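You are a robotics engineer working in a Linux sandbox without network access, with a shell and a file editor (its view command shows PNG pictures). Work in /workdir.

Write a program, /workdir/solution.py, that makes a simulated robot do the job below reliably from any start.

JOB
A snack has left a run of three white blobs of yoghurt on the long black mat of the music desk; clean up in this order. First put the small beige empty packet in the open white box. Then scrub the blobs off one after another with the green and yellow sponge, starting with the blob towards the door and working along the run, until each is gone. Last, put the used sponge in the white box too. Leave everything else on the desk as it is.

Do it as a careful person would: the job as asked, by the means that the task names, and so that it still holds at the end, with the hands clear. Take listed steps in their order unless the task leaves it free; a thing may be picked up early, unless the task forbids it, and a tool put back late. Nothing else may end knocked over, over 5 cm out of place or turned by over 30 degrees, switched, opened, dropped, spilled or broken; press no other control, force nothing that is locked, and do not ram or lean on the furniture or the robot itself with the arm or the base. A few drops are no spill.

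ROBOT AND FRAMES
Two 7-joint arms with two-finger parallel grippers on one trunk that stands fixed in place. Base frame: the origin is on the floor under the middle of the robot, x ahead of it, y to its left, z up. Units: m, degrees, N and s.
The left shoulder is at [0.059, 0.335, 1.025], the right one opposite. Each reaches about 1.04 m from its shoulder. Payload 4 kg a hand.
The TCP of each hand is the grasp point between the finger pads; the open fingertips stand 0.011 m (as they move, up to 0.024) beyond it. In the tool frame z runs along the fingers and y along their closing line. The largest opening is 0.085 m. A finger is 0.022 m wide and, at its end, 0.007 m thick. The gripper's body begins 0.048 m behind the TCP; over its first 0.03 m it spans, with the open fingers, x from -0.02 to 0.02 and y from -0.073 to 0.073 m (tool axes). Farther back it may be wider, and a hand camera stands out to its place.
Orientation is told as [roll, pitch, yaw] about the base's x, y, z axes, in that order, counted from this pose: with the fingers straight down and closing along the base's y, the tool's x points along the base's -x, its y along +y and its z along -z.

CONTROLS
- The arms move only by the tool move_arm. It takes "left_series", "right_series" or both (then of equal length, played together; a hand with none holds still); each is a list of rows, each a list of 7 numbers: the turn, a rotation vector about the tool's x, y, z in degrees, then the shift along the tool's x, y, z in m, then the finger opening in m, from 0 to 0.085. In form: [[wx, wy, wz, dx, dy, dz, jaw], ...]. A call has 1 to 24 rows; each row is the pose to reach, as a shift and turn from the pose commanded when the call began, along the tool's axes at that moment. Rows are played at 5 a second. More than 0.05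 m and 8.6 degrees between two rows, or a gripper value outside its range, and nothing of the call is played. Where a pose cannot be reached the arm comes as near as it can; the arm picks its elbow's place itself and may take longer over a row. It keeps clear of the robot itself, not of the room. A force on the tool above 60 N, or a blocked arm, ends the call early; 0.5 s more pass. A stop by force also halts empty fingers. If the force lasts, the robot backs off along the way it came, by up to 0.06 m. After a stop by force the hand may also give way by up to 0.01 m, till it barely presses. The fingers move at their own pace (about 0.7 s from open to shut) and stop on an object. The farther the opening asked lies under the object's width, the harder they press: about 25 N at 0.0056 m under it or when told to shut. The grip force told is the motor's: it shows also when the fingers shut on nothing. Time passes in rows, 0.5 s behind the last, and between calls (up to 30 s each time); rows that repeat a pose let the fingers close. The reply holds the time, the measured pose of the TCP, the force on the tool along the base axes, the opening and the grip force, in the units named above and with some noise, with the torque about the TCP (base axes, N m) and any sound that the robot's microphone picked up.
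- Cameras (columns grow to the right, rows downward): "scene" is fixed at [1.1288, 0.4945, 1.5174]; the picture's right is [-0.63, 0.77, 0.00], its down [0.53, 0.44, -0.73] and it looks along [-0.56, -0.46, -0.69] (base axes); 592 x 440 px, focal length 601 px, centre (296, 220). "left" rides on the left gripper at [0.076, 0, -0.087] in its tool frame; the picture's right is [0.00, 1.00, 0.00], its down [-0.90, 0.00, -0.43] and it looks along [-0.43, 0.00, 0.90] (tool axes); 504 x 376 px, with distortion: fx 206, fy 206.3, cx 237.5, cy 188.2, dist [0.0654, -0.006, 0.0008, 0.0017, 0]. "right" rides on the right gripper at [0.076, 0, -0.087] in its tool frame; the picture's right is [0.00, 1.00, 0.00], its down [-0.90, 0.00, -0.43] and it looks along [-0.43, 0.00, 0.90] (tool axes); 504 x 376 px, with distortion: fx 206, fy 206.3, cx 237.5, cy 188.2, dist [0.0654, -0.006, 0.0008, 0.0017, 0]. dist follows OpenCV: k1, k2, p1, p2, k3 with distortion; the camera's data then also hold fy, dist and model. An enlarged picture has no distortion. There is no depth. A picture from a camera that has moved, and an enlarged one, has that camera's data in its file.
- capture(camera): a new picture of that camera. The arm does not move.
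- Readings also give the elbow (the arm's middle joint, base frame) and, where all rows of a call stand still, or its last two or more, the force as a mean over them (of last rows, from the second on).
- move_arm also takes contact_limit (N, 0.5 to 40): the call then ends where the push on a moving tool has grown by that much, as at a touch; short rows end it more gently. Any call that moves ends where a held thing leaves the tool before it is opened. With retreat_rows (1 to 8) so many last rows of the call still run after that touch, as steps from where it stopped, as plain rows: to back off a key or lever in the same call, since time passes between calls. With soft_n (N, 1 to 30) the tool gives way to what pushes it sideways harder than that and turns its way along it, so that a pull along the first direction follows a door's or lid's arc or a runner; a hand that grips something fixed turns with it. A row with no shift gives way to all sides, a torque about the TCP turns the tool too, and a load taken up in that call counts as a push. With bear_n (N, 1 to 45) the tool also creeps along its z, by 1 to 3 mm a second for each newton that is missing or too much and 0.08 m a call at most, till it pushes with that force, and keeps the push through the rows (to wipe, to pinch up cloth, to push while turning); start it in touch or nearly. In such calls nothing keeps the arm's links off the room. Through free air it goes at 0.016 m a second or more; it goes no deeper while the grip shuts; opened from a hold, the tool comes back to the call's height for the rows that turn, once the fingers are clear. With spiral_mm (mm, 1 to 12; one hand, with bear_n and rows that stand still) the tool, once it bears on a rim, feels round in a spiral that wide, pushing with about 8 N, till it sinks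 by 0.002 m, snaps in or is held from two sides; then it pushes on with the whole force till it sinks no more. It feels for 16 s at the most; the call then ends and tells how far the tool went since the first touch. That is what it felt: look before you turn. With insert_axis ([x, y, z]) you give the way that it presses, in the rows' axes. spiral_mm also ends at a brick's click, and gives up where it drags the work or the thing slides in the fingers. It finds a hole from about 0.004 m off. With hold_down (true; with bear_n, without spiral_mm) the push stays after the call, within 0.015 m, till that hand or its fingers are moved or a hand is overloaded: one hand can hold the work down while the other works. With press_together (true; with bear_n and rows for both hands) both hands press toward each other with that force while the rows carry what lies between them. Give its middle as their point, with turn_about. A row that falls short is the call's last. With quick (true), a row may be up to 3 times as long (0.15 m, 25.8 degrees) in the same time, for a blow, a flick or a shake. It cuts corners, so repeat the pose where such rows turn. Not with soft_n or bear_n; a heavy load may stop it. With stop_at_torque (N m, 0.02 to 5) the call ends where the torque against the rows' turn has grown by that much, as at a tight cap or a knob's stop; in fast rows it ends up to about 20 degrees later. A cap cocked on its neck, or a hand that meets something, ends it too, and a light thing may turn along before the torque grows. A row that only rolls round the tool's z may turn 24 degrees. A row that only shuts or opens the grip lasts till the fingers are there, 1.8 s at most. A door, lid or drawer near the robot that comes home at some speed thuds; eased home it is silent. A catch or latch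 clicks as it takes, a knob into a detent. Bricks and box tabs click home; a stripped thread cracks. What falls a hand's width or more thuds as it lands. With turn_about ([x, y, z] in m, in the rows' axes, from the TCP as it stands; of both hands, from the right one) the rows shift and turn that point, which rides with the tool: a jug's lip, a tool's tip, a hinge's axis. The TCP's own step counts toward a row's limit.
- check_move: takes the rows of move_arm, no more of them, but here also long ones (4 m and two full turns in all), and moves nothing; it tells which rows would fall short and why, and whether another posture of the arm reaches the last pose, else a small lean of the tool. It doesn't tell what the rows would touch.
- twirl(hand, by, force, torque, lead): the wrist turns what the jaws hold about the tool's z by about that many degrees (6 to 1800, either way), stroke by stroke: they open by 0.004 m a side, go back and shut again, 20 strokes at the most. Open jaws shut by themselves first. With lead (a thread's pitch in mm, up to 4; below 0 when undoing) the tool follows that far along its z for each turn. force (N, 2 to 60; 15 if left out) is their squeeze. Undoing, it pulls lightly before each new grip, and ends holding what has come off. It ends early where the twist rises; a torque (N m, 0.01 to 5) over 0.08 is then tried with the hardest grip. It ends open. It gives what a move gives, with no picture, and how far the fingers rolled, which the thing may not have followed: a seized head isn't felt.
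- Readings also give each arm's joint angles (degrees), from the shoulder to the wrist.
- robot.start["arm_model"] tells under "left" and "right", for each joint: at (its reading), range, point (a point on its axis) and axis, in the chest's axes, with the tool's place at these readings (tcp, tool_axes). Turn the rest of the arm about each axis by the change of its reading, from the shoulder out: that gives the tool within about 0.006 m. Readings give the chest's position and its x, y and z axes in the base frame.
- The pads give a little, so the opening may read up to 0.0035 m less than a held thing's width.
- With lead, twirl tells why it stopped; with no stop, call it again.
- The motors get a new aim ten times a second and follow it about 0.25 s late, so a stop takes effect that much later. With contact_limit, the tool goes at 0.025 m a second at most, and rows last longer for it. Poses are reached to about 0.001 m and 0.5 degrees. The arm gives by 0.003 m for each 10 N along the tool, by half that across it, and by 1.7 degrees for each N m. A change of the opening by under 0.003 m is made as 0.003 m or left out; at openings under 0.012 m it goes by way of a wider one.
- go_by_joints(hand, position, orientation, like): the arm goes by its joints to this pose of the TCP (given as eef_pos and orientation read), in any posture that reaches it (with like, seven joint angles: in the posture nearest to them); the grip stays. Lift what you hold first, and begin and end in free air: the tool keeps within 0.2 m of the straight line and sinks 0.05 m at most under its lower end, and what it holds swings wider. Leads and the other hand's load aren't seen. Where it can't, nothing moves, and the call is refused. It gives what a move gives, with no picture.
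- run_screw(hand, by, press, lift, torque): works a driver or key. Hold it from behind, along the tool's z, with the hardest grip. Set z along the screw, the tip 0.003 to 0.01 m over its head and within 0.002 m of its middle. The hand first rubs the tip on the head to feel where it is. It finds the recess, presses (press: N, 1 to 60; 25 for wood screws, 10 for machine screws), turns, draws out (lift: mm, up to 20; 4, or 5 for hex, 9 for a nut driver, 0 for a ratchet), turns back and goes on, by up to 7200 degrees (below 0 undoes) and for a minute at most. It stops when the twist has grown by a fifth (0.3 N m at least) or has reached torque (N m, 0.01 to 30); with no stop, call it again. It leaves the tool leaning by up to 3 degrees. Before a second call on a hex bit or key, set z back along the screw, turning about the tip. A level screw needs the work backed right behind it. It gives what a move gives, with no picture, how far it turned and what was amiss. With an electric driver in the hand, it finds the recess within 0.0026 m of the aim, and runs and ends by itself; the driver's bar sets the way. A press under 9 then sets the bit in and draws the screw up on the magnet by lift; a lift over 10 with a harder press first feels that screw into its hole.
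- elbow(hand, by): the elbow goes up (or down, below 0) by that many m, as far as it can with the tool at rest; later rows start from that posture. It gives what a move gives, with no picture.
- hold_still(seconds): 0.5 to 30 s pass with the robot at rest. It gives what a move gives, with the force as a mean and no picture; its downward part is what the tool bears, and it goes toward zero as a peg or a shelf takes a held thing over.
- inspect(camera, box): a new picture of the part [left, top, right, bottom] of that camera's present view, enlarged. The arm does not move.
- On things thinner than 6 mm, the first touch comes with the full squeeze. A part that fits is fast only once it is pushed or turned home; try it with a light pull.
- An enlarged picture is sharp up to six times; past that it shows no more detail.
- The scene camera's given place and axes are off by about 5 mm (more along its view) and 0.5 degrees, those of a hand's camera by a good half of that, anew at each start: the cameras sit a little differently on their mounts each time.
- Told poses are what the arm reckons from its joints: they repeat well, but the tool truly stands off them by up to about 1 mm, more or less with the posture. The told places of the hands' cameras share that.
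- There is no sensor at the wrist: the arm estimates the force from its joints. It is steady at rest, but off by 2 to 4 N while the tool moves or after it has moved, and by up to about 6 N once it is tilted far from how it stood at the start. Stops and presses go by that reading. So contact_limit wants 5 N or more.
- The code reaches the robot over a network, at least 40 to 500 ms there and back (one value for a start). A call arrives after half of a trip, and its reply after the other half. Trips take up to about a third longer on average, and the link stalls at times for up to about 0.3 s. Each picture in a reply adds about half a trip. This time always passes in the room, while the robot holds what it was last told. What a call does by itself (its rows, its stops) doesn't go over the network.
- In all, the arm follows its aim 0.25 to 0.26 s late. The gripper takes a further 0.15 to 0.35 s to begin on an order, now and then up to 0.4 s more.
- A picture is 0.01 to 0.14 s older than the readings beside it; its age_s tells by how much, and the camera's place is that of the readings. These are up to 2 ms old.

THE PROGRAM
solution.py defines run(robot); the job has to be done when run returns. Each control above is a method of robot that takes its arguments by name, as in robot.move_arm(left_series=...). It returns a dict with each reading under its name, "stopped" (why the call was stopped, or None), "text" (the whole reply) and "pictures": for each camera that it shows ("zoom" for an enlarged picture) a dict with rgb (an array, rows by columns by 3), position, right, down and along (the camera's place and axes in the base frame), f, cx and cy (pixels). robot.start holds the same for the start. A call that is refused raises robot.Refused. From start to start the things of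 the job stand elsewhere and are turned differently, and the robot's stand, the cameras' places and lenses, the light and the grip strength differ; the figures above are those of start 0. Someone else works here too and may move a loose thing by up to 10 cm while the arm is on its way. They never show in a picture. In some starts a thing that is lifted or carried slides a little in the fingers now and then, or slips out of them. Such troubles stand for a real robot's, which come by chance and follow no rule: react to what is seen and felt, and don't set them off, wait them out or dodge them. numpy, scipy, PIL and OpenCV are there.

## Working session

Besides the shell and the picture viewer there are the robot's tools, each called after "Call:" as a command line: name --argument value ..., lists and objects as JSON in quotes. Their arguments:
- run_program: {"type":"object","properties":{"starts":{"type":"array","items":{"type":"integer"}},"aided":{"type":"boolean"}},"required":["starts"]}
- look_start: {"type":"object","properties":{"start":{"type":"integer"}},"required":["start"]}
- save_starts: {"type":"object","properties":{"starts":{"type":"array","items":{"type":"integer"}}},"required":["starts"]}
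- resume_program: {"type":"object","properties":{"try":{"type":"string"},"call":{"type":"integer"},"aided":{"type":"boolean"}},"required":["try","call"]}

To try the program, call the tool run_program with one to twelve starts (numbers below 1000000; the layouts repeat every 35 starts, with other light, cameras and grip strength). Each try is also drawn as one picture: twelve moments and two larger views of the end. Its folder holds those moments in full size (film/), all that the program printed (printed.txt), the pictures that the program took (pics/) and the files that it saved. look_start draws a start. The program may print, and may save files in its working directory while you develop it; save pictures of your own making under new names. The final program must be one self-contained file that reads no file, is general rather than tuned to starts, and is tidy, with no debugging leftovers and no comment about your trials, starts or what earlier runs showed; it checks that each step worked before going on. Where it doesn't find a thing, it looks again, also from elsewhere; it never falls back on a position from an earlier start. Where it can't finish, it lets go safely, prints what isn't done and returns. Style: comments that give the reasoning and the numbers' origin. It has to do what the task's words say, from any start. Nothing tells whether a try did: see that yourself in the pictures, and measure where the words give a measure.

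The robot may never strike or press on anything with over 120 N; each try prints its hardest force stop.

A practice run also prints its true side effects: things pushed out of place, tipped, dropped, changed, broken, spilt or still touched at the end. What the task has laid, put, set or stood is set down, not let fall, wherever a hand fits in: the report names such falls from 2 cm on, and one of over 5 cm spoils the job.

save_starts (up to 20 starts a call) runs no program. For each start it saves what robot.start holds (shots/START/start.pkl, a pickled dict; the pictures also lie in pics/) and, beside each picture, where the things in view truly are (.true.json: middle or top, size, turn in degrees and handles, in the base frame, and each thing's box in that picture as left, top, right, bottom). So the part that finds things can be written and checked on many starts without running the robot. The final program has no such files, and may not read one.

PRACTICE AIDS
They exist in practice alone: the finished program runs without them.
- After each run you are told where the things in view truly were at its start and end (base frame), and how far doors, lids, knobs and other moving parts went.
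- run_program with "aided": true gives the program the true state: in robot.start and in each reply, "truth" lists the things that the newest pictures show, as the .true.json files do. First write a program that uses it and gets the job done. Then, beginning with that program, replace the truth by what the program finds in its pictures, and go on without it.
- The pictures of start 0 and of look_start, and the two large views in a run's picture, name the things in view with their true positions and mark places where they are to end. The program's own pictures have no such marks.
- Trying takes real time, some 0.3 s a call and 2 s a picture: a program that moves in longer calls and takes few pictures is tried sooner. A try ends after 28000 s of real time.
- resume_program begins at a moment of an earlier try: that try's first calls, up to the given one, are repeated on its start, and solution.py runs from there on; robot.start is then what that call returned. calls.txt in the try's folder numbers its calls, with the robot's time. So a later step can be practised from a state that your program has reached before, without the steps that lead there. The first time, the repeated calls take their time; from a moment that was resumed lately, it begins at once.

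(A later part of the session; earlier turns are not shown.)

```bash
cd /workdir && cat mk.sh && wc -l src/main.py && sed -n 1,420p src/main.py
```

```text
#!/bin/sh
cd /workdir && python3 -m py_compile src/main.py && if [ "$1" = final ]; then cp src/main.py solution.py; else cat src/main.py src/dev.py > solution.py; fi
1152 src/main.py
"""Clean the music desk: packet into the box, blobs scrubbed off from the door's end, sponge into the box.

All that the job needs is bright or coloured and lies on a black mat. So the hand cameras' pictures are laid flat on
the mat's plane, and blocks of known size are fitted to the outlines there. The hand on the box's side (the worker)
fills the box and scrubs; the other (the helper) passes on what the worker cannot take, and watches the scrubbing.

Lengths are in m, angles in degrees, places in the base frame. A pose is [x, y, z, yaw, pitch, roll, jaw] of a TCP.
"""
from dataclasses import dataclass, replace
from functools import cached_property, lru_cache
from itertools import combinations, product

import cv2
import numpy as np
from scipy.optimize import least_squares
from scipy.spatial.transform import Rotation


@dataclass(frozen=True)
class Kind:
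    """A thing of the job. Its size tells it from the others and undoes the perspective."""
    name: str
    size: tuple
    corner: float = 0.0
    soft: bool = False


PACKET = Kind('packet', (0.070, 0.044, 0.016))
SPONGE = Kind('sponge', (0.094, 0.064, 0.032), corner=0.005, soft=True)
BOX = Kind('box', (0.150, 0.135, 0.050), corner=0.015)
BOX_WALL = 0.003     # thickness of the box's walls and floor
BLOB_RADIUS = 0.025  # a blob is at most 0.05 across
USUAL_Z = 0.753      # a 3 mm mat on a desk of standard height; checked by triangulation

WRIST = 0.3095       # from the wrist's bend to the TCP, by the arm's model
REACH = 0.722        # from shoulder to wrist; at 0.735 the arm is straight and follows badly
CRUISE = 0.070       # over the mat, for all that travels: 0.02 above the box, the tallest thing on it
TOUCH = 6.0          # N that end a descent; the force reading errs by up to 4 N in motion
OPEN = 0.085


class Setback(Exception):
    """A step went wrong and may be tried again after a new look."""


class Stuck(Exception):
    """The job cannot go on."""


# ---------------------------------------------------------------------------------------------------------- geometry

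def heading(yaw):
    return np.array([np.cos(np.radians(yaw)), np.sin(np.radians(yaw))])


def axes_of(attitude):
    """The tool's axes at (yaw, pitch, roll). A pitch above 0 leans the wrist towards heading(yaw), camera on top."""
    return Rotation.from_euler('ZYX', attitude, degrees=True).as_matrix() @ np.diag([-1.0, 1.0, -1.0])


def placed(points, pose):
    """Points of the tool frame in the base frame."""
    return points @ axes_of(pose[3:6]).T + pose[:3]


def shifted(pose, xy=(0, 0), z=0.0):
    return pose + [*xy, z, 0, 0, 0, 0]


def with_jaw(pose, jaw):
    return np.r_[pose[:6], jaw]


def line(start, end, step=0.035):
    """The poses from start to end, in steps well within a row's limits of 0.05 m and 8.6 degrees."""
    count = int(max(np.linalg.norm((end - start)[:3]) / step, np.abs(end - start)[3:6].sum() / 7.5)) + 1
    return [with_jaw(pose, end[6]) for pose in np.linspace(start, end, count + 1)[1:]]


def tip_length(jaw):
    """How far the fingertips stand beyond the TCP: 0.011 open and 0.024 shut, on the arc of a 57 mm link."""
    return np.sqrt(0.05715 ** 2 - (jaw / 2 - 0.0049) ** 2) - 0.0325


def hand_parts(jaw):
    """The hand as blocks in the tool frame, each given by its 8 corners."""
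    tip, face = tip_length(jaw), jaw / 2
    spans = [((-0.020, 0.020), (-face - 0.040, face + 0.040), (-0.065, -0.048)),  # palm and inner links
             ((-0.040, 0.040), (-0.073, 0.073), (-0.125, -0.065)),                # outer links and body
             ((-0.054, 0.097), (-0.017, 0.017), (-0.125, -0.083)),                # camera and its holder
             ((-0.046, 0.078), (-0.046, 0.046), (-0.180, -0.125))]                # wrist
    for s in (-1, 1):
        spans += [((-0.011, 0.011), (s * face, s * (face + 0.007)), (tip - 0.041, tip)),                 # pad
                  ((-0.0075, 0.0075), (s * face, s * (face + 0.0145)), (tip - 0.041, tip - 0.006)),      # finger
                  ((-0.0135, 0.0135), (s * (face - 0.01), s * (face + 0.0325)), (-0.048, tip - 0.041))]  # knuckle
    return np.array([list(product(*span)) for span in spans])


@lru_cache(maxsize=None)
def hand_points(jaw):
    """Points along the edges of the hand's parts, for measuring clearances."""
    edges = [(a, b) for a, b in combinations(range(8), 2) if a ^ b in (1, 2, 4)]
    return np.vstack([np.linspace(part[a], part[b], 9) for part in hand_parts(jaw) for a, b in edges])


def hand_at(pose):
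    return placed(hand_points(round(pose[6], 4)), pose)


@dataclass(frozen=True)
class Block:
    """A thing that stands level: its middle, the heading of its first side, its size and the height of its foot."""
    xy: np.ndarray
    yaw: float
    size: tuple
    foot: float
    corner: float = 0.0

    @property
    def top(self):
        return self.foot + self.size[2]

    @property
    def sides(self):
        return np.array([heading(self.yaw), heading(self.yaw + 90)])

    def vertices(self):
        """The corners of its foot in their order round it, then those of its top. A rounded thing has a smaller foot."""
        half = np.array(self.size[:2]) / 2 - self.corner
        arc = heading(np.add.outer((0, 90, 180, 270), (10, 45, 80) if self.corner else (45,)).ravel()).T
        return np.vstack([np.c_[(half * np.sign(arc) + radius * arc) @ self.sides + self.xy, np.full(len(arc), z)]
                          for radius, z in ((0.75 * self.corner, self.foot), (self.corner, self.top))])

    def outline(self):
        """Points round its widest part, at the height of its foot."""
        ring = np.split(self.vertices(), 2)[1] - (0, 0, self.size[2])
        return np.linspace(ring, np.roll(ring, -1, 0), 12).reshape(-1, 3)

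    def swollen(self, by):
        return replace(self, size=tuple(np.add(self.size, (2 * by, 2 * by, by))))

    def beside(self, points):
        """How far the points lie outside its footprint; below 0 inside."""
        out = np.abs((points[..., :2] - self.xy) @ self.sides.T) - np.array(self.size[:2]) / 2 + self.corner
        return np.linalg.norm(np.maximum(out, 0), axis=-1) + np.minimum(out.max(-1), 0) - self.corner

    def off(self, other):
        """How far it lies from another: the farthest that a corner is from the other's nearest."""
        return np.linalg.norm(self.vertices()[:, None, :2] - other.vertices()[:, :2], axis=2).min(1).max()


@dataclass(frozen=True)
class Grip:
    """A way to hold a thing."""
    kind: Kind
    size: tuple     # the thing's: along the pads, between them, upwards
    pitch: float
    roll: float
    shift: float    # of the pads from the thing's middle, along them
    depth: float    # of the fingertips under the thing's top, at the most

    @property
    def shut(self):
        # Fully shut fingers would squeeze the sponge out and press the packet with 25 N. These give 6 and 10 N.
        return self.size[1] * 0.625 if self.kind.soft else self.size[1] - 0.0045

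    @property
    def loose(self):
        """The opening that lets go where there is little room."""
        return self.size[1] + (0.012 if self.kind.soft else 0.005)

    @property
    def wide(self):
        """The opening for going down round the thing."""
        return min(OPEN, self.size[1] + 0.02)

    @cached_property
    def offset(self):
        """The TCP's place from the middle of the thing's foot, at yaw 0."""
        axes = axes_of((0, self.pitch, self.roll))
        lowest = min((hand_parts(jaw) @ axes[2]).min() for jaw in (self.shut, self.wide))
        tip = tip_length(self.shut) * axes[:, 2]
        # The tips stay 3 mm off the mat; with the sponge they leave room for it to be pressed down.
        z = max((0.0065 if self.kind.soft else 0.003) - lowest, self.size[2] - self.depth - tip[2])
        middle_of_touch = tip + axes[:, 2] / axes[2, 2] * (self.size[2] - z - tip[2]) / 2
        return np.r_[(self.shift, 0) - middle_of_touch[:2], z]

    def block(self, xy, yaw, foot):
        return Block(np.asarray(xy), yaw, self.size, foot, self.kind.corner)

    def corners(self, margin=0.0):
        """The held thing's corners in the tool frame."""
        block = Block(np.zeros(2), 0, np.add(self.size, 2 * margin), -margin)
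        return (block.vertices() - self.offset) @ axes_of((0, self.pitch, self.roll))

    def pose(self, xy, yaw, foot, tilt=0, lean=0):
        """The pose that stands the thing there; with the hand's pitch and roll changed, on its lowest corner."""
        attitude = (yaw, self.pitch + tilt, self.roll + lean)
        corners = self.corners() @ axes_of(attitude).T
        return np.r_[xy - corners.mean(0)[:2], foot - corners[:, 2].min(), attitude, self.shut]


# -------------------------------------------------------------------------------------------------------- perception

def disc(cells):
    return cv2.getStructuringElement(cv2.MORPH_ELLIPSE, (cells, cells))


def grown(mask, cells):
    return cv2.dilate(mask.astype(np.uint8), disc(2 * cells + 1)) > 0


def shrunk(mask, cells):
    return ~grown(~mask, cells)


def opened(mask, cells=2):
    return grown(shrunk(mask, cells), cells)


def patches(mask, least):
    """The mask's connected parts of at least so many cells, the largest first."""
    count, labels, stats, _ = cv2.connectedComponentsWithStats(mask.astype(np.uint8))
    areas = stats[:, cv2.CC_STAT_AREA]
    return [labels == i for i in sorted(range(1, count), key=lambda i: -areas[i]) if areas[i] >= least]


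def cast(eye, points, z):
    """Where the rays from the eye through the points meet the height z."""
    return eye[:2] + (points[..., :2] - eye[:2]) * (eye[2] - z) / (eye[2] - points[..., 2:])


def mounted(eye, axes, mount):
    """A camera's place and axes after its mounting error: a shift and a rotation vector in its own axes."""
    return eye + mount[:3] @ axes, Rotation.from_rotvec(mount[3:]).as_matrix() @ axes


def beyond_hull(points, corners):
    """How far the points lie outside the corners' convex hull; below 0 inside."""
    hull = corners[cv2.convexHull(corners.astype(np.float32), returnPoints=False)[:, 0]]
    edges = np.roll(hull, -1, 0) - hull
    normals = edges[:, ::-1] * (1, -1) / np.linalg.norm(edges, axis=1, keepdims=True)
    return (points @ normals.T - (hull * normals).sum(1)).max(1)


class Picture:
    """A picture by an arm's camera as an ideal pinhole view, with the blocks that hid parts of it."""

    def __init__(self, arm, data, hiding):
        self.arm, self.hiding = arm, hiding
        self.told = np.array(data['position'], float), np.array([data['right'], data['down'], data['along']], float)
        # The told centre counts from the picture's edge, OpenCV from the middle of the first pixel.
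        self.lens = np.array([[data['f'], 0, data['cx'] - 0.5],
                              [0, data.get('fy', data['f']), data['cy'] - 0.5], [0, 0, 1]])
        self.rgb = np.ascontiguousarray(data['rgb'], np.uint8)
        self.filled = np.full(self.rgb.shape[:2], 255, np.uint8)
        if 'dist' in data:
            self.rgb, self.filled = (cv2.undistort(image, self.lens, np.array(data['dist'], float))
                                     for image in (self.rgb, self.filled))

    @property
    def camera(self):
        return mounted(*self.told, self.arm.mount)

    def pixels(self, points):
        eye, axes = self.camera
        scaled = (points - eye) @ axes.T @ self.lens.T
        return scaled[..., :2] / scaled[..., 2:]

    def clear(self):
        """The pixels that show the room. A margin of 5 covers an error of 2.5 mm in the fingertips' place."""
        eye, axes = self.camera
        clear = self.filled.copy()
        for block in self.hiding:
            if ((block - eye) @ axes[2]).min() > 0.002:
                cv2.fillConvexPoly(clear, cv2.convexHull(np.clip(self.pixels(block), -2e4, 2e4).astype(np.int32)), 0)
        return shrunk(clear == 255, 5)

    def door(self):
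        """The heading of the door, the one large area of orange-brown wood that is not on the desk, or None."""
        hue, saturation, value = np.moveaxis(cv2.cvtColor(cv2.blur(self.rgb, (3, 3)), cv2.COLOR_RGB2HSV), 2, 0)
        rows, columns = np.indices(hue.shape)
        rays = np.dstack([columns, rows, np.ones(hue.shape)]) @ np.linalg.inv(self.lens).T @ self.camera[1]
        rays /= np.linalg.norm(rays, axis=2, keepdims=True)
        # OpenCV's hue runs to 180: the keyboard's red lies under 4, the desk's yellow over 18.
        wood = (hue >= 5) & (hue <= 16) & (saturation > 110) & (value > 40) & (rays[..., 2] > -0.6)
        found = patches(opened(wood), 0.01 * wood.size)
        return rays[found[0]].mean(0)[:2] if found else None


class View:
    """A picture laid flat on the mat's plane in cells of 1 mm (rows along x, columns along y), sorted by colour."""
    CELL = 0.001

    def __init__(self, picture, bounds, z):
        self.eye, axes = picture.camera
        self.origin, self.z = bounds[0], z
        rows, columns = (int(n) for n in (bounds[1] - bounds[0]) / self.CELL)
        plane = np.column_stack([(0, self.CELL, 0), (self.CELL, 0, 0), np.r_[self.origin, z] - self.eye])
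        rgb, clear = (cv2.warpPerspective(image, picture.lens @ axes @ plane, (columns, rows),
                                          flags=cv2.INTER_LINEAR | cv2.WARP_INVERSE_MAP)
                      for image in (picture.rgb, picture.clear().astype(np.uint8)))
        self.seen = clear > 0
        self.seen[[0, -1]] = self.seen[:, [0, -1]] = False
        rgb = cv2.GaussianBlur(rgb.astype(np.float32), (0, 0), 0.8) + 1
        # Exposure and colour cast differ from picture to picture, so all colours are taken relative to the mat's.
        level = rgb.sum(2)
        dark = self.seen & (level <= 2 * np.percentile(level[self.seen], 25)) if self.seen.any() else level > 0
        r, g, b = np.moveaxis(rgb / np.median(rgb[dark], axis=0), 2, 0)
        light = (r + g + b) / 3 * self.seen
        # Lit things are 3 to 5 times as bright as the mat; their shaded sides keep only their colour. Warmth is
        # 0.1 for white, 0.3 for beige and 0.7 for yellow. Where even blue is burnt out, the thing is white.
        warmth = np.where(rgb[..., 2] > 245, 0, np.log((r + g) / 2 / b))
        self.red = self.seen & (r > 2 * g) & (r > 1.5)
        green = self.seen & (g - np.maximum(r, b) > 0.08 + 0.11 * light) & (rgb[..., 2] < 245)
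        warm = (light > 0.9) & (warmth > 0.18) & ~self.red
        self.white = (light > 1.9) & (np.abs(warmth) <= 0.18) & ~green
        # Opening drops grain and the thin lines printed on the mat; closing joins the sponge's two layers.
        self.green = opened(green)
        self.spongy = shrunk(grown(opened(green | warm & (warmth > 0.45)), 2), 2)
        self.beige = opened(warm & ~grown(self.spongy, 1))
        self.bare = self.seen & (light < 2.1) & ~opened((light > 1.6) | green | warm | self.red)

    def places(self, mask):
        return self.origin + np.argwhere(mask) * self.CELL

    def shadow(self, block):
        """The cells that the block covers in this view."""
        cells = np.clip((cast(self.eye, block.vertices(), self.z) - self.origin) / self.CELL, -2e4, 2e4)
        mask = np.zeros(self.seen.shape, np.uint8)
        return cv2.fillConvexPoly(mask, cv2.convexHull(np.round(cells[:, ::-1]).astype(np.int32)), 1) > 0

    def whole(self, patch):
        return self.seen[grown(patch, 2)].all()

    def blobs(self):
        """The middles of the white patches of a blob's size (about 1300 cells) with bare mat all round."""
        return [self.places(patch).mean(0) for patch in patches(opened(self.white), 600)
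                if patch.sum() < 2200 and self.bare[grown(patch, 6) & ~grown(patch, 4)].mean() > 0.97]

    def colour(self, kind):
        return {PACKET: self.beige, SPONGE: self.spongy, BOX: self.white}[kind]

    def find(self, kind, yaw=None, share=0.5):
        """The thing as a block, if that share of it shows and fits one. A yaw that it once had settles a doubt."""
        length, width, height = kind.size
        flat = Block(np.zeros(2), 0, kind.size, self.z, kind.corner)
        # A small thing that has fallen may stand on a side.
        ways = [flat] if kind is BOX else [flat, replace(flat, size=(length, height, width)),
                                           replace(flat, size=(width, height, length))]
        found = patches(self.colour(kind), 3000 if kind is BOX else 800)[:2]
        if kind is PACKET:
            # Overexposed, it looks white; then only its size tells it from the blobs and the box.
            found += [patch for patch in patches(opened(self.white | self.beige), 2800)
                      if patch.sum() < 6500 and self.whole(patch)]
        plain = self.seen if kind is SPONGE else self.seen & ~grown(self.spongy, 3)
        blocks = (self.fit(patch, shape, plain, yaw) for patch in found for shape in ways)
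        return next((block for block in blocks if block and self.share(block) > share and not self.rules_out(block)), None)

    def guess(self, kind, foot):
        """A rough block for a thing that is in full view but fits no outline, as when it leans on something."""
        for patch in patches(self.colour(kind), 0.6 * kind.size[0] * kind.size[1] / self.CELL ** 2)[:1]:
            if self.whole(patch):
                cells = np.c_[self.places(patch), np.full(patch.sum(), self.z)]
                middle, (a, b), turn = cv2.minAreaRect(cast(self.eye, cells, foot + kind.size[2]).astype(np.float32))
                return Block(np.array(middle), turn + 90 * (b > a), kind.size, foot, kind.corner)
        return None

    def fit(self, patch, shape, plain, yaw):
        """The shape, moved so that its outline matches the patch's border where that is in plain view, or None."""
        contours = cv2.findContours(patch.astype(np.uint8), cv2.RETR_EXTERNAL, cv2.CHAIN_APPROX_NONE)[0]
        cells = np.vstack(contours)[::2, 0, ::-1]
        # The things are convex, so dents in the border are shade or something in front of them.
        true_edge = (beyond_hull(cells, cells) > -3) & shrunk(plain, 2)[cells[:, 0], cells[:, 1]]
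        border = self.origin + cells[true_edge] * self.CELL
        if len(border) < 40:
            return None

        def block_at(pose):
            return replace(shape, xy=pose[:2] / 1000, yaw=pose[2] % 180)

        def misfit(pose):
            """In mm. Blur swells a patch by 1 mm, give or take 2; the last unknown stands for that."""
            beyond = 1000 * beyond_hull(border, cast(self.eye, block_at(pose).vertices(), self.z))
            return np.r_[beyond - 1 - 2 * np.tanh(pose[3]), np.full(8, pose[3])]

        def cost(fit):
            turned = yaw is not None and abs((fit.x[2] - yaw + 90) % 180 - 90) > 45
            return np.minimum(fit.fun ** 2, 16).mean() + 1.5 * turned

        inside = self.places(patch)
        middle = 1000 * cast(self.eye, np.r_[inside.mean(0), self.z], shape.top - shape.size[2] / 3)
        starts = [(*middle, cv2.minAreaRect(inside.astype(np.float32))[2] + turn) for turn in range(0, 180, 45)]
        if yaw is not None:
            starts += [(*middle + 25 * heading(yaw + turn), yaw) for turn in range(45, 360, 90)]
        fits = sorted((least_squares(misfit, [*start, 0], loss='soft_l1', max_nfev=25) for start in starts), key=cost)
        block = block_at(fits[0].x)
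        rival = min((cost(fit) for fit in fits if block_at(fit.x).off(block) > 0.006), default=np.inf)
        # Most of the border must lie on the outline, and no other pose may come near.
        return block if cost(fits[0]) < 3 and rival > 1.5 * cost(fits[0]) + 0.7 else None

    def share(self, block):
        """How much of the block is in view."""
        corners = (cast(self.eye, block.vertices(), self.z) / self.CELL).astype(np.float32)
        return (self.shadow(block) & self.seen).sum() / cv2.contourArea(cv2.convexHull(corners))

    def rules_out(self, block):
        """Whether bare mat reaches in where the block's top should be. Shade within a bright rim does not count."""
        lid = replace(block, foot=block.top - 0.006, size=(*block.size[:2], 0.006))
        outside, inside = ~self.shadow(block.swollen(0.005)), self.shadow(lid.swollen(-0.005))
        bare = patches(opened(self.bare, 3), 150)
        return sum((patch & inside).sum() for patch in bare if (patch & outside).any()) > 120

    def overflows(self, kind, block):
        """Whether the thing's colour runs on from the block over more than a blob's area could account for."""
        outside, inside = ~self.shadow(block.swollen(0.006)), self.shadow(block)
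        beyond = sum((patch & outside).sum() for patch in patches(self.colour(kind), 150) if (patch & inside).any())
        return beyond > (1500 if kind is BOX else 300)
```

```bash
cd /workdir && sed -n 420,800p src/main.py
```

```text
def calibrate(pictures, desk):
    """Finds the cameras' mounting errors and the mat's height from the blobs, which all pictures must agree on."""
    arms = list({picture.arm.name: picture.arm for picture in pictures}.values())
    sights = []
    for picture in pictures:
        eye, axes = picture.camera
        for xy in desk.view(picture).blobs():
            gaps = np.linalg.norm(np.array(desk.blobs) - xy, axis=1)
            if gaps.min() < BLOB_RADIUS:
                sights.append((picture, axes @ (np.r_[xy, desk.z] - eye), gaps.argmin()))

    def errors(values, z):
        mounts, blobs = values[:12].reshape(2, 6), values[12:18].reshape(3, 2)
        misses = []
        for picture, ray, index in sights:
            eye, axes = mounted(*picture.told, mounts[arms.index(picture.arm)])
            misses.append(cast(eye, eye + ray @ axes, values[18] if z is None else z) - blobs[index])
        # Each is weighed by its spread: a blob's middle is seen to 0.6 mm, a mount is off by 2 mm and 0.3 degrees.
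        return np.r_[np.ravel(misses) / 0.0006, (mounts / np.repeat([0.002, 0.005], 3)).ravel(),
                     (values[12:18] - np.ravel(desk.blobs)) / 0.05, (values[18] - USUAL_Z) / 0.05]

    values = least_squares(errors, np.r_[np.zeros(12), np.ravel(desk.blobs), desk.z], args=(None,), loss='soft_l1').x
    # The height comes out within about 5 mm. If that bears out the standard height, the latter is the more exact.
    desk.z = USUAL_Z if abs(values[18] - USUAL_Z) < 0.008 else values[18]
    values = least_squares(errors, values, args=(desk.z,), loss='soft_l1').x
    for arm, mount in zip(arms, values[:12].reshape(2, 6)):
        arm.mount = mount


# -------------------------------------------------------------------------------------------- the desk, and planning

def gap(beside, above):
    """The least distance of points from a solid, given how far each lies beside it and above it."""
    return (np.hypot(np.maximum(beside, 0), np.maximum(above, 0)) + np.minimum(np.maximum(beside, above), 0)).min()


class Desk:
    """What is known of the desk, and the poses that follow from it."""

    def __init__(self):
        self.z = USUAL_Z
        self.bounds = None    # the open part of the mat: its least and its greatest (x, y)
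        self.keyboard = None  # the keyboard's front: x as a polynomial of y
        self.blobs = []       # the middles of those that are left
        self.things = {}      # by kind: the things that lie where they were last seen
        self.seen_from = {}   # by kind: the distance from which that was
        self.box_yaw = None   # as last seen; the box is so nearly square that a part of it does not tell

    def view(self, picture):
        return View(picture, self.bounds, self.z)

    def survey(self, pictures):
        """Finds the mat, as the dark area before the keyboard's red front, and the blobs; tells if all were found."""
        views = [View(picture, np.array([[0.45, -0.62], [1.0, 0.62]]), self.z) for picture in pictures]
        red, bare, green, spongy = (np.any([getattr(view, name) for view in views], axis=0)
                                    for name in ('red', 'bare', 'green', 'spongy'))
        fronts = patches(opened(red), 3000)
        if not fronts:
            return False
        columns = np.flatnonzero(fronts[0].any(0))
        near = fronts[0].argmax(0)[columns]
        # Where something hides the front, it seems farther off: a second fit leaves those columns out.
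        shown = near < np.polyval(np.polyfit(columns, near, 1), columns) + 2
        back = np.polyval(np.polyfit(columns[shown], near[shown], 1), np.arange(red.shape[1]))
        rows = np.arange(red.shape[0])[:, None]
        mats = patches(bare & (rows < back) & grown(fronts[0], 5).any(0), 20000)
        if not mats:
            return False
        front = int(np.median(mats[0].argmax(0)[mats[0].any(0)]))
        # Dark things adjoin the mat, so its ends are told by the desk's wood: a yellow with no green next to it.
        wood = opened(spongy & ~grown(green, 40) & (rows > front + 10) & (rows < back), 4)
        sides = np.flatnonzero(wood.sum(0) > 20)
        after = np.searchsorted(sides, np.argwhere(mats[0])[:, 1].mean())
        if not 0 < after < len(sides):
            return False
        ends = sides[after - 1:after + 1]
        origin = views[0].origin
        self.keyboard = np.polyfit(origin[1] + ends * View.CELL, origin[0] + back[ends] * View.CELL, 1)
        self.bounds = origin + np.array([[front + 3, ends[0] + 10], [back[ends].mean(), ends[1] - 8]]) * View.CELL
        sights = np.reshape([xy for picture in pictures for xy in self.view(picture).blobs()], (-1, 2))
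        same = np.linalg.norm(sights[:, None] - sights, axis=2) < 1.5 * BLOB_RADIUS
        self.blobs = [sights[group].mean(0) for group in np.unique(same, axis=0)]
        return len(self.blobs) == 3

    def update(self, picture, held=None):
        """Takes in what a picture shows of the things, and forgets those that have left their places."""
        view = self.view(picture)
        for kind in (kind for kind in (BOX, PACKET, SPONGE) if kind is not held):
            old, new = self.things.get(kind), view.find(kind, self.box_yaw if kind is BOX else None)
            distance = np.inf if new is None else np.linalg.norm(view.eye - [*new.xy, self.z])
            if old is not None and not view.rules_out(old) and not view.overflows(kind, old):
                # What was known still holds: it yields only to a fit that shows a shift or is made from nearer by.
                if new is None or new.size != old.size:
                    continue
                if new.off(old) < 0.005 and distance > self.seen_from[kind] + 0.03:
                    continue
            elif new is None:
                new = view.find(BOX, self.box_yaw, 0.3) if kind is BOX else view.guess(kind, self.z)
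            if kind is BOX and old is not None and (new is None or new.off(old) > 0.008):
                self.things = {other: block for other, block in self.things.items() if old.beside(block.xy) > 0}
            self.things.pop(kind, None)
            if new is not None:
                self.things[kind], self.seen_from[kind] = self.supported(view, kind, new), distance
                self.box_yaw = new.yaw if kind is BOX else self.box_yaw

    def supported(self, view, kind, block):
        """The block, which was seen as if on the mat, on what truly bears it: the mat, the box's floor or the sponge."""
        box, sponge = self.things.get(BOX), self.things.get(SPONGE)
        if sponge is not None and kind is PACKET and sponge.beside(block.outline()).min() < -0.005:
            perched = view.guess(kind, sponge.top)
            if perched is not None and sponge.beside(perched.xy) < 0:
                return perched
        return replace(block, foot=self.z + BOX_WALL) if box is not None and box.beside(block.xy) < 0 else block

    def in_box(self, kind):
        return self.things[BOX].beside(self.things[kind].vertices()).max() < 0.004

    def blob_block(self, xy):
        return Block(xy, 0, (2 * BLOB_RADIUS, 2 * BLOB_RADIUS, 0.004), self.z, BLOB_RADIUS)

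    def residue(self, picture, blob, spared):
        """The places (one for each square mm) where yoghurt is left round a blob, the blobs to be spared aside."""
        bounds = np.clip([blob - 3 * BLOB_RADIUS, blob + 3 * BLOB_RADIUS], *self.bounds)
        view = View(picture, bounds, self.z)
        if view.seen[view.shadow(self.blob_block(blob))].mean() < 0.95:
            raise Setback('the scrubbed place is not in view')
        left = view.white
        for block in [*self.things.values(), *map(self.blob_block, spared)]:
            left = left & ~grown(view.shadow(block), 10)
        return view.places(np.any([np.zeros_like(left), *patches(left, 2)], axis=0))

    def clearance(self, points, but=()):
        """How near the points come to anything solid on the desk, except the kinds named."""
        y, z = points[:, 1], points[:, 2]
        # Over the keyboard hang a microphone and a screen, so it counts as a wall. Past the mat's ends, and past
        # the box if that juts out there, stand things that are up to 0.1 high at their near edges.
        ends = np.r_[self.bounds[:, 1] + (-0.015, 0.015), self.things[BOX].vertices()[:, 1] if BOX in self.things else []]
        gaps = [(np.polyval(self.keyboard, y) - points[:, 0]).min(),
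                gap(np.minimum(y - ends.min(), ends.max() - y), z - self.z - 0.1)]
        for kind, block in self.things.items():
            if kind not in but:
                beside = block.beside(points)
                if kind is BOX and beside[z.argmin()] < 0:
                    beside = -beside - BOX_WALL
                gaps.append(gap(beside, z - block.top))
        return min(gaps)

    def hand_clearance(self, pose, but=()):
        return self.clearance(hand_at(pose), but)

    def dryness(self, points):
        """How far those of the points that are low enough to touch a blob stay from them; below 0 they may."""
        low = points[points[:, 2] < self.z + 0.012, :2]
        return np.linalg.norm(low[:, None] - np.reshape(self.blobs, (-1, 2)), axis=2).min(initial=1.0) - BLOB_RADIUS

    def grasps(self, arm, kind, block, lasting=False):
        """The (cost, grip, pose) by which the arm can take the block, the best first.

        The arms are too short for an upright hand, so it leans: along the pads at no cost, across them only a
        little. Lasting grips, for scrubbing and for the narrow box, take the thing's shorter side.
        """
        length, width, height = block.size
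        ways = [((length, width, height), 0), ((width, length, height), 90)]
        ways = [way for way in ways if way[0][1] < OPEN - 0.01 and not (lasting and way[0][1] > way[0][0])]
        pitches = (25, 30, 35) if kind.soft and lasting else (0, 10, 15, 20, 25, 30, 35)
        # A roll lifts one pad off a flat thing: by 4 mm of the packet's 16 at 5 degrees.
        rolls = (0, -4, 4, -8, 8, -11, 11, -14, 14) if kind.soft else (0,) if lasting else (0, -5, 5)
        # Both things weigh a few grams, so they can be carried by one end where the middle is hard to get at.
        shifts = ((0,) if lasting else (0, -0.2, 0.2)) if kind.soft else (0, -0.18, 0.18, -0.36, 0.36)
        # A deeper grip would put the thing into the palm. A packet that stands on a side can be taken by its top.
        depths = (0.045, 0.007) if not kind.soft and height > kind.size[2] else (0.045,)
        found = []
        for (size, turn), pitch, roll, shift, depth in product(ways, pitches, rolls, shifts, depths):
            grip = Grip(kind, size, pitch, roll, shift * size[0], depth)
            for yaw in arm.yaws(block.yaw + turn):
                pose = grip.pose(block.xy, yaw, block.foot)
                if arm.stretch(pose) > REACH:
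                    continue
                hand = hand_at(with_jaw(pose, grip.wide))
                room = self.clearance(hand, but=[kind])
                if room > 0.002:
                    # Fingers that close through a blob would carry some of it off.
                    wet = max(0, 0.005 - self.dryness(np.vstack([hand, hand_at(pose)])))
                    cost = (abs(pitch - (30 if kind.soft else 15)) / 10 + abs(roll) / 2.5 + 6 * abs(shift) + 300 * wet
                            + 1.5 * (size[1] > size[0]) + 3 * (depth < depths[0]) + 400 * max(0, 0.010 - room)
                            + 50 * max(0, arm.stretch(pose) - REACH + 0.015))
                    found.append((cost, grip, pose))
        return sorted(found, key=lambda grasp: grasp[0])

    def suits(self, worker, grip):
        """Whether the worker can do the rest of the job with this grip."""
        if grip.size[1] > grip.size[0]:
            return False
        if grip.kind is PACKET:
            return not grip.shift or BOX in self.things and self.stowing(worker, grip) is not None
        return not grip.shift and all(self.stroke(worker, grip, blob) is not None for blob in self.blobs)

    def lasting_grasp(self, worker, kind, block):
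        return next((grasp for grasp in self.grasps(worker, kind, block, True) if self.suits(worker, grasp[1])), None)

    def relay(self, carrier, grip, worker):
        """A pose that lays the carrier's load on a free place where the worker can take it well, or None."""
        (front, right), (back, left) = self.bounds
        options = []
        for xy in map(np.array, product(np.arange(front + 0.045, back - 0.07, 0.012), np.arange(right, left, 0.02))):
            towards = worker.shoulder[:2] - xy
            middle = np.array([[*xy, self.z]])
            room = min(self.clearance(middle, but=[grip.kind]), self.dryness(middle))
            if room > 0.03 and not (BOX in self.things and self.things[BOX].beside(xy) < 0):
                # With its length towards the worker's shoulder, all the hand's lean adds to the reach.
                along = np.degrees(np.arctan2(towards[1], towards[0])) + 90 * (grip.size[1] > grip.size[0])
                cost = 20 * max(0, np.linalg.norm(towards) - 0.74) - 40 * min(room, 0.07)
                options += [(cost + abs(turn) / 40, xy, yaw)
                            for turn in (0, -20, 20, -40, 40) for yaw in carrier.yaws(along + turn)]
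        for _, xy, yaw in sorted(options, key=lambda option: option[0]):
            pose, block = grip.pose(xy, yaw, self.z), grip.block(xy, yaw, self.z)
            if carrier.stretch(pose) > REACH or np.linalg.norm(worker.shoulder[:2] - xy) > REACH + 0.6 * WRIST:
                continue
            # Dark clutter such as a cable does not show on the mat, so the strip along the keyboard is left alone.
            outline, hand = block.outline(), hand_at(with_jaw(pose, grip.wide))
            if (front + 0.015 < outline[:, 0].min() and outline[:, 0].max() < back - 0.045
                    and min(self.clearance(outline, but=[grip.kind]), self.dryness(outline)) > 0.012
                    and min(self.clearance(hand, but=[grip.kind]), self.dryness(hand)) > 0.008):
                grasp = self.lasting_grasp(worker, grip.kind, block)
                if grasp and not grasp[1].shift:
                    return pose
        return None

    def stowing(self, arm, grip):
        """The pose that sets the load down in the box and the one in which the fingers have let go, or None.

        The packet goes to one end, so that the sponge can lie flat beside it; failing that, the sponge lies on it.
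        Near a wall the knuckles must stay above the rim. For that the load may be tilted, to touch down with one
        end, as long as its middle has no more than 12 mm to settle.
        """
        box, packet = self.things[BOX], self.things.get(PACKET)
        floor = self.z + BOX_WALL
        # The finger at the wall stays where it is while the squeezed sponge is let go, so the hand moves inwards.
        give = (grip.loose - grip.shut) / 2 if grip.kind.soft else 0
        places = []
        for turn, shift in product((90, 0), np.arange(-0.036, 0.037, 0.003)):
            for yaw in arm.yaws(box.yaw + turn):
                across = heading(yaw + 90)
                xy, inwards = box.xy + shift * across, -np.sign(shift) * min(give, abs(shift)) * across
                if grip.kind is PACKET or packet is None:
                    places.append((-300 * (abs(shift) + box.size[turn == 0] / 2), xy, yaw, floor, inwards, []))
                    continue
                room = self.clearance(grip.block(xy, yaw, floor).outline())
                if room > 0.001:
                    places.append((-300 * min(room, 0.008), xy, yaw, floor, inwards, []))
                places.append((10 + 300 * np.linalg.norm(xy - packet.xy), xy, yaw, packet.top, 0 * across, [PACKET]))
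        leans = []
        for tilt, lean in product((0, -5, -10, -15, -20, 10, 15), (0, -5, 5, -10, 10)):
            corners = grip.corners() @ axes_of((0, grip.pitch + tilt, grip.roll + lean))[2]
            settling = np.ptp(corners) / 2 - grip.size[2] / 2
            if settling <= 0.012 and -5 <= grip.pitch + tilt <= 40:
                leans.append((100 * settling + abs(lean) / 10, tilt, lean))
        for place, (_, tilt, lean) in sorted(product(places, leans), key=lambda pair: pair[0][0] + pair[1][0]):
            _, xy, yaw, foot, inwards, under = place
            down = grip.pose(xy, yaw, foot, tilt, lean)
            free = with_jaw(shifted(down, inwards), grip.loose)
            if (max(arm.stretch(down), arm.stretch(free)) < REACH and self.hand_clearance(free, but=[PACKET]) > 0.004
                    and self.hand_clearance(down, but=under) > 0.004
                    and self.clearance(grip.block(xy, yaw, foot).outline(), but=[PACKET]) > 0.005):
                return down, free
        return None

    def stroke(self, arm, grip, spot, spared=()):
        """The ring of poses that takes the sponge once round over the spot, just touching the mat, or None."""
        shifts = 0.007 * np.arange(-3, 4)
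        options = []
        for yaw, dx, dy, radius in product(arm.side * np.arange(110, 211, 10), shifts, shifts, (0.014, 0.008)):
            xy = np.array([max(spot[0], self.bounds[0, 0] + 0.035) + dx, spot[1] + dy])
            # Lengthwise across the run, the sponge keeps off the next blob and the hand leans towards the robot.
            near = min((grip.block(xy, yaw, self.z).beside(blob) for blob in spared), default=1.0)
            cost = (150 * np.hypot(dx, dy) + abs(abs(yaw) - 165) / 40 + 250 * (0.014 - radius)
                    + 200 * max(0, BLOB_RADIUS + radius + 0.003 - near))
            options.append((cost, xy, yaw, radius))
        options.sort(key=lambda option: option[0])
        # If the box stands too near to keep clear of it, it may be nudged by a few mm.
        for margin, (_, xy, yaw, radius) in product((0.005, -0.006), options):
            pose, outline = grip.pose(xy, yaw, self.z), grip.block(xy, yaw, self.z).outline()
            ring = [shifted(pose, radius * heading(angle)) for angle in range(0, 360, 60)]
            if (arm.stretch(pose) + radius < REACH
                    and self.clearance(outline, but=[SPONGE]) > radius + margin
                    and all(self.hand_clearance(step, but=[SPONGE]) > margin for step in ring)):
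                return ring
        return None


# ---------------------------------------------------------------------------------------------------------- the arms

class Arm:
    """An arm with its hand and camera."""

    def __init__(self, robot, name):
        self.robot, self.name = robot, name
        self.side = 1 if name == 'left' else -1
        self.shoulder = np.array(robot.start['chest position']) + (0.059, 0.335 * self.side, 0)
        self.mount = np.zeros(6)  # the camera's mounting error
        self.grip = None          # how it holds its load, if it has one
        self.aim = np.zeros(7)    # the commanded pose, from which rows count
        self.note(robot.start)
        self.aim = with_jaw(self.pose, OPEN)

    def note(self, reply):
        roll, pitch, yaw = reply[f'{self.name}_orientation']
        yaw += 360 * round((self.aim[3] - yaw) / 360)
        self.pose = np.array([*reply[f'{self.name}_eef_pos'], yaw, pitch, roll, reply[f'{self.name}_width']])
        self.squeeze = reply[f'{self.name}_grip_force']

    def yaws(self, yaw):
        """The yaws within the wrist's range that lay the pads along this heading."""
        return [each for each in yaw % 180 + np.arange(-360, 360, 180) if 70 <= self.side * each <= 270]

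    def wrist(self, pose):
        return placed(np.array([0, 0, -WRIST]), pose) - self.shoulder

    def stretch(self, pose):
        return np.linalg.norm(self.wrist(pose))

    def blocks(self, pose, margin=0.0):
        """The hand's parts and its load at that pose."""
        load = [self.grip.corners(margin)] if self.grip else []
        return placed(np.array([*hand_parts(pose[6]), *load]), pose)

    def holds(self):
        """Fingers that were not told to shut fully press only while something is between them."""
        return self.grip is not None and self.squeeze > 1.5

    def play(self, poses, **options):
        """Moves through the poses; tells why it was stopped, if it was. A load that is lost is a setback."""
        for start in range(0, len(poses), 24):
            part, axes = poses[start:start + 24], axes_of(self.aim[3:6])
            rows = [np.r_[Rotation.from_matrix(axes.T @ axes_of(pose[3:6])).as_rotvec(degrees=True),
                          (pose - self.aim)[:3] @ axes, pose[6]].tolist() for pose in part]
            reply = self.robot.move_arm(**{f'{self.name}_series': rows}, **options)
            self.aim = part[-1]
            self.note(reply)
            if reply['stopped']:
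                self.aim = with_jaw(self.pose, self.aim[6])
            if self.grip and not self.holds():
                lost, self.grip = self.grip.kind, None
                raise Setback(f'the {lost.name} slipped out of the {self.name} hand')
            if reply['stopped']:
                return reply['stopped']
        return None

    def travel(self, goal, over):
        """Goes to the goal, or to the place above it, with hand and load no lower than the height given."""
        def lifted(pose):
            pose = shifted(pose, z=max(0, over - self.blocks(pose)[..., 2].min()))
            wrist = self.wrist(pose)
            allowed = np.sqrt((REACH + 0.003) ** 2 - wrist[2] ** 2)
            return shifted(pose, wrist[:2] * min(0, allowed / np.linalg.norm(wrist[:2]) - 1))

        end = lifted(goal)
        for _ in range(3):
            # Straight up first; the repeated pose keeps the lagging arm from cutting the corner.
            start = lifted(self.aim)
            way = [*line(self.aim, start, 0.02), start] if start[2] > self.aim[2] + 0.005 else []
            stopped = self.play(way + [lifted(pose) for pose in line(start, end)])
            if not stopped and not self.is_at(end, 0.003):
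                self.note(self.robot.hold_still(seconds=0.7))
            if not stopped and self.is_at(end, 0.003):
                return
            # After a stop or a row that fell short, the commanded pose is known only by the reading.
            self.aim = with_jaw(self.pose, self.aim[6])
        if not self.is_at(end, 0.008):
            raise Setback(f'the {self.name} hand did not get where it was sent')

    def is_at(self, pose, tolerance):
        """A degree counts as 2 mm, which is what it moves the ends of the hand."""
        error = np.abs(self.pose - pose)
        return np.linalg.norm(error[:3]) < tolerance and 0.002 * error[3:6].max() < tolerance

    def lower(self, goal):
        """Goes down to the goal till it touches something; tells by how much it stayed above it."""
        self.play(line(self.aim, with_jaw(goal, self.aim[6]), 0.02), contact_limit=TOUCH)
        return self.pose[2] - goal[2]
```

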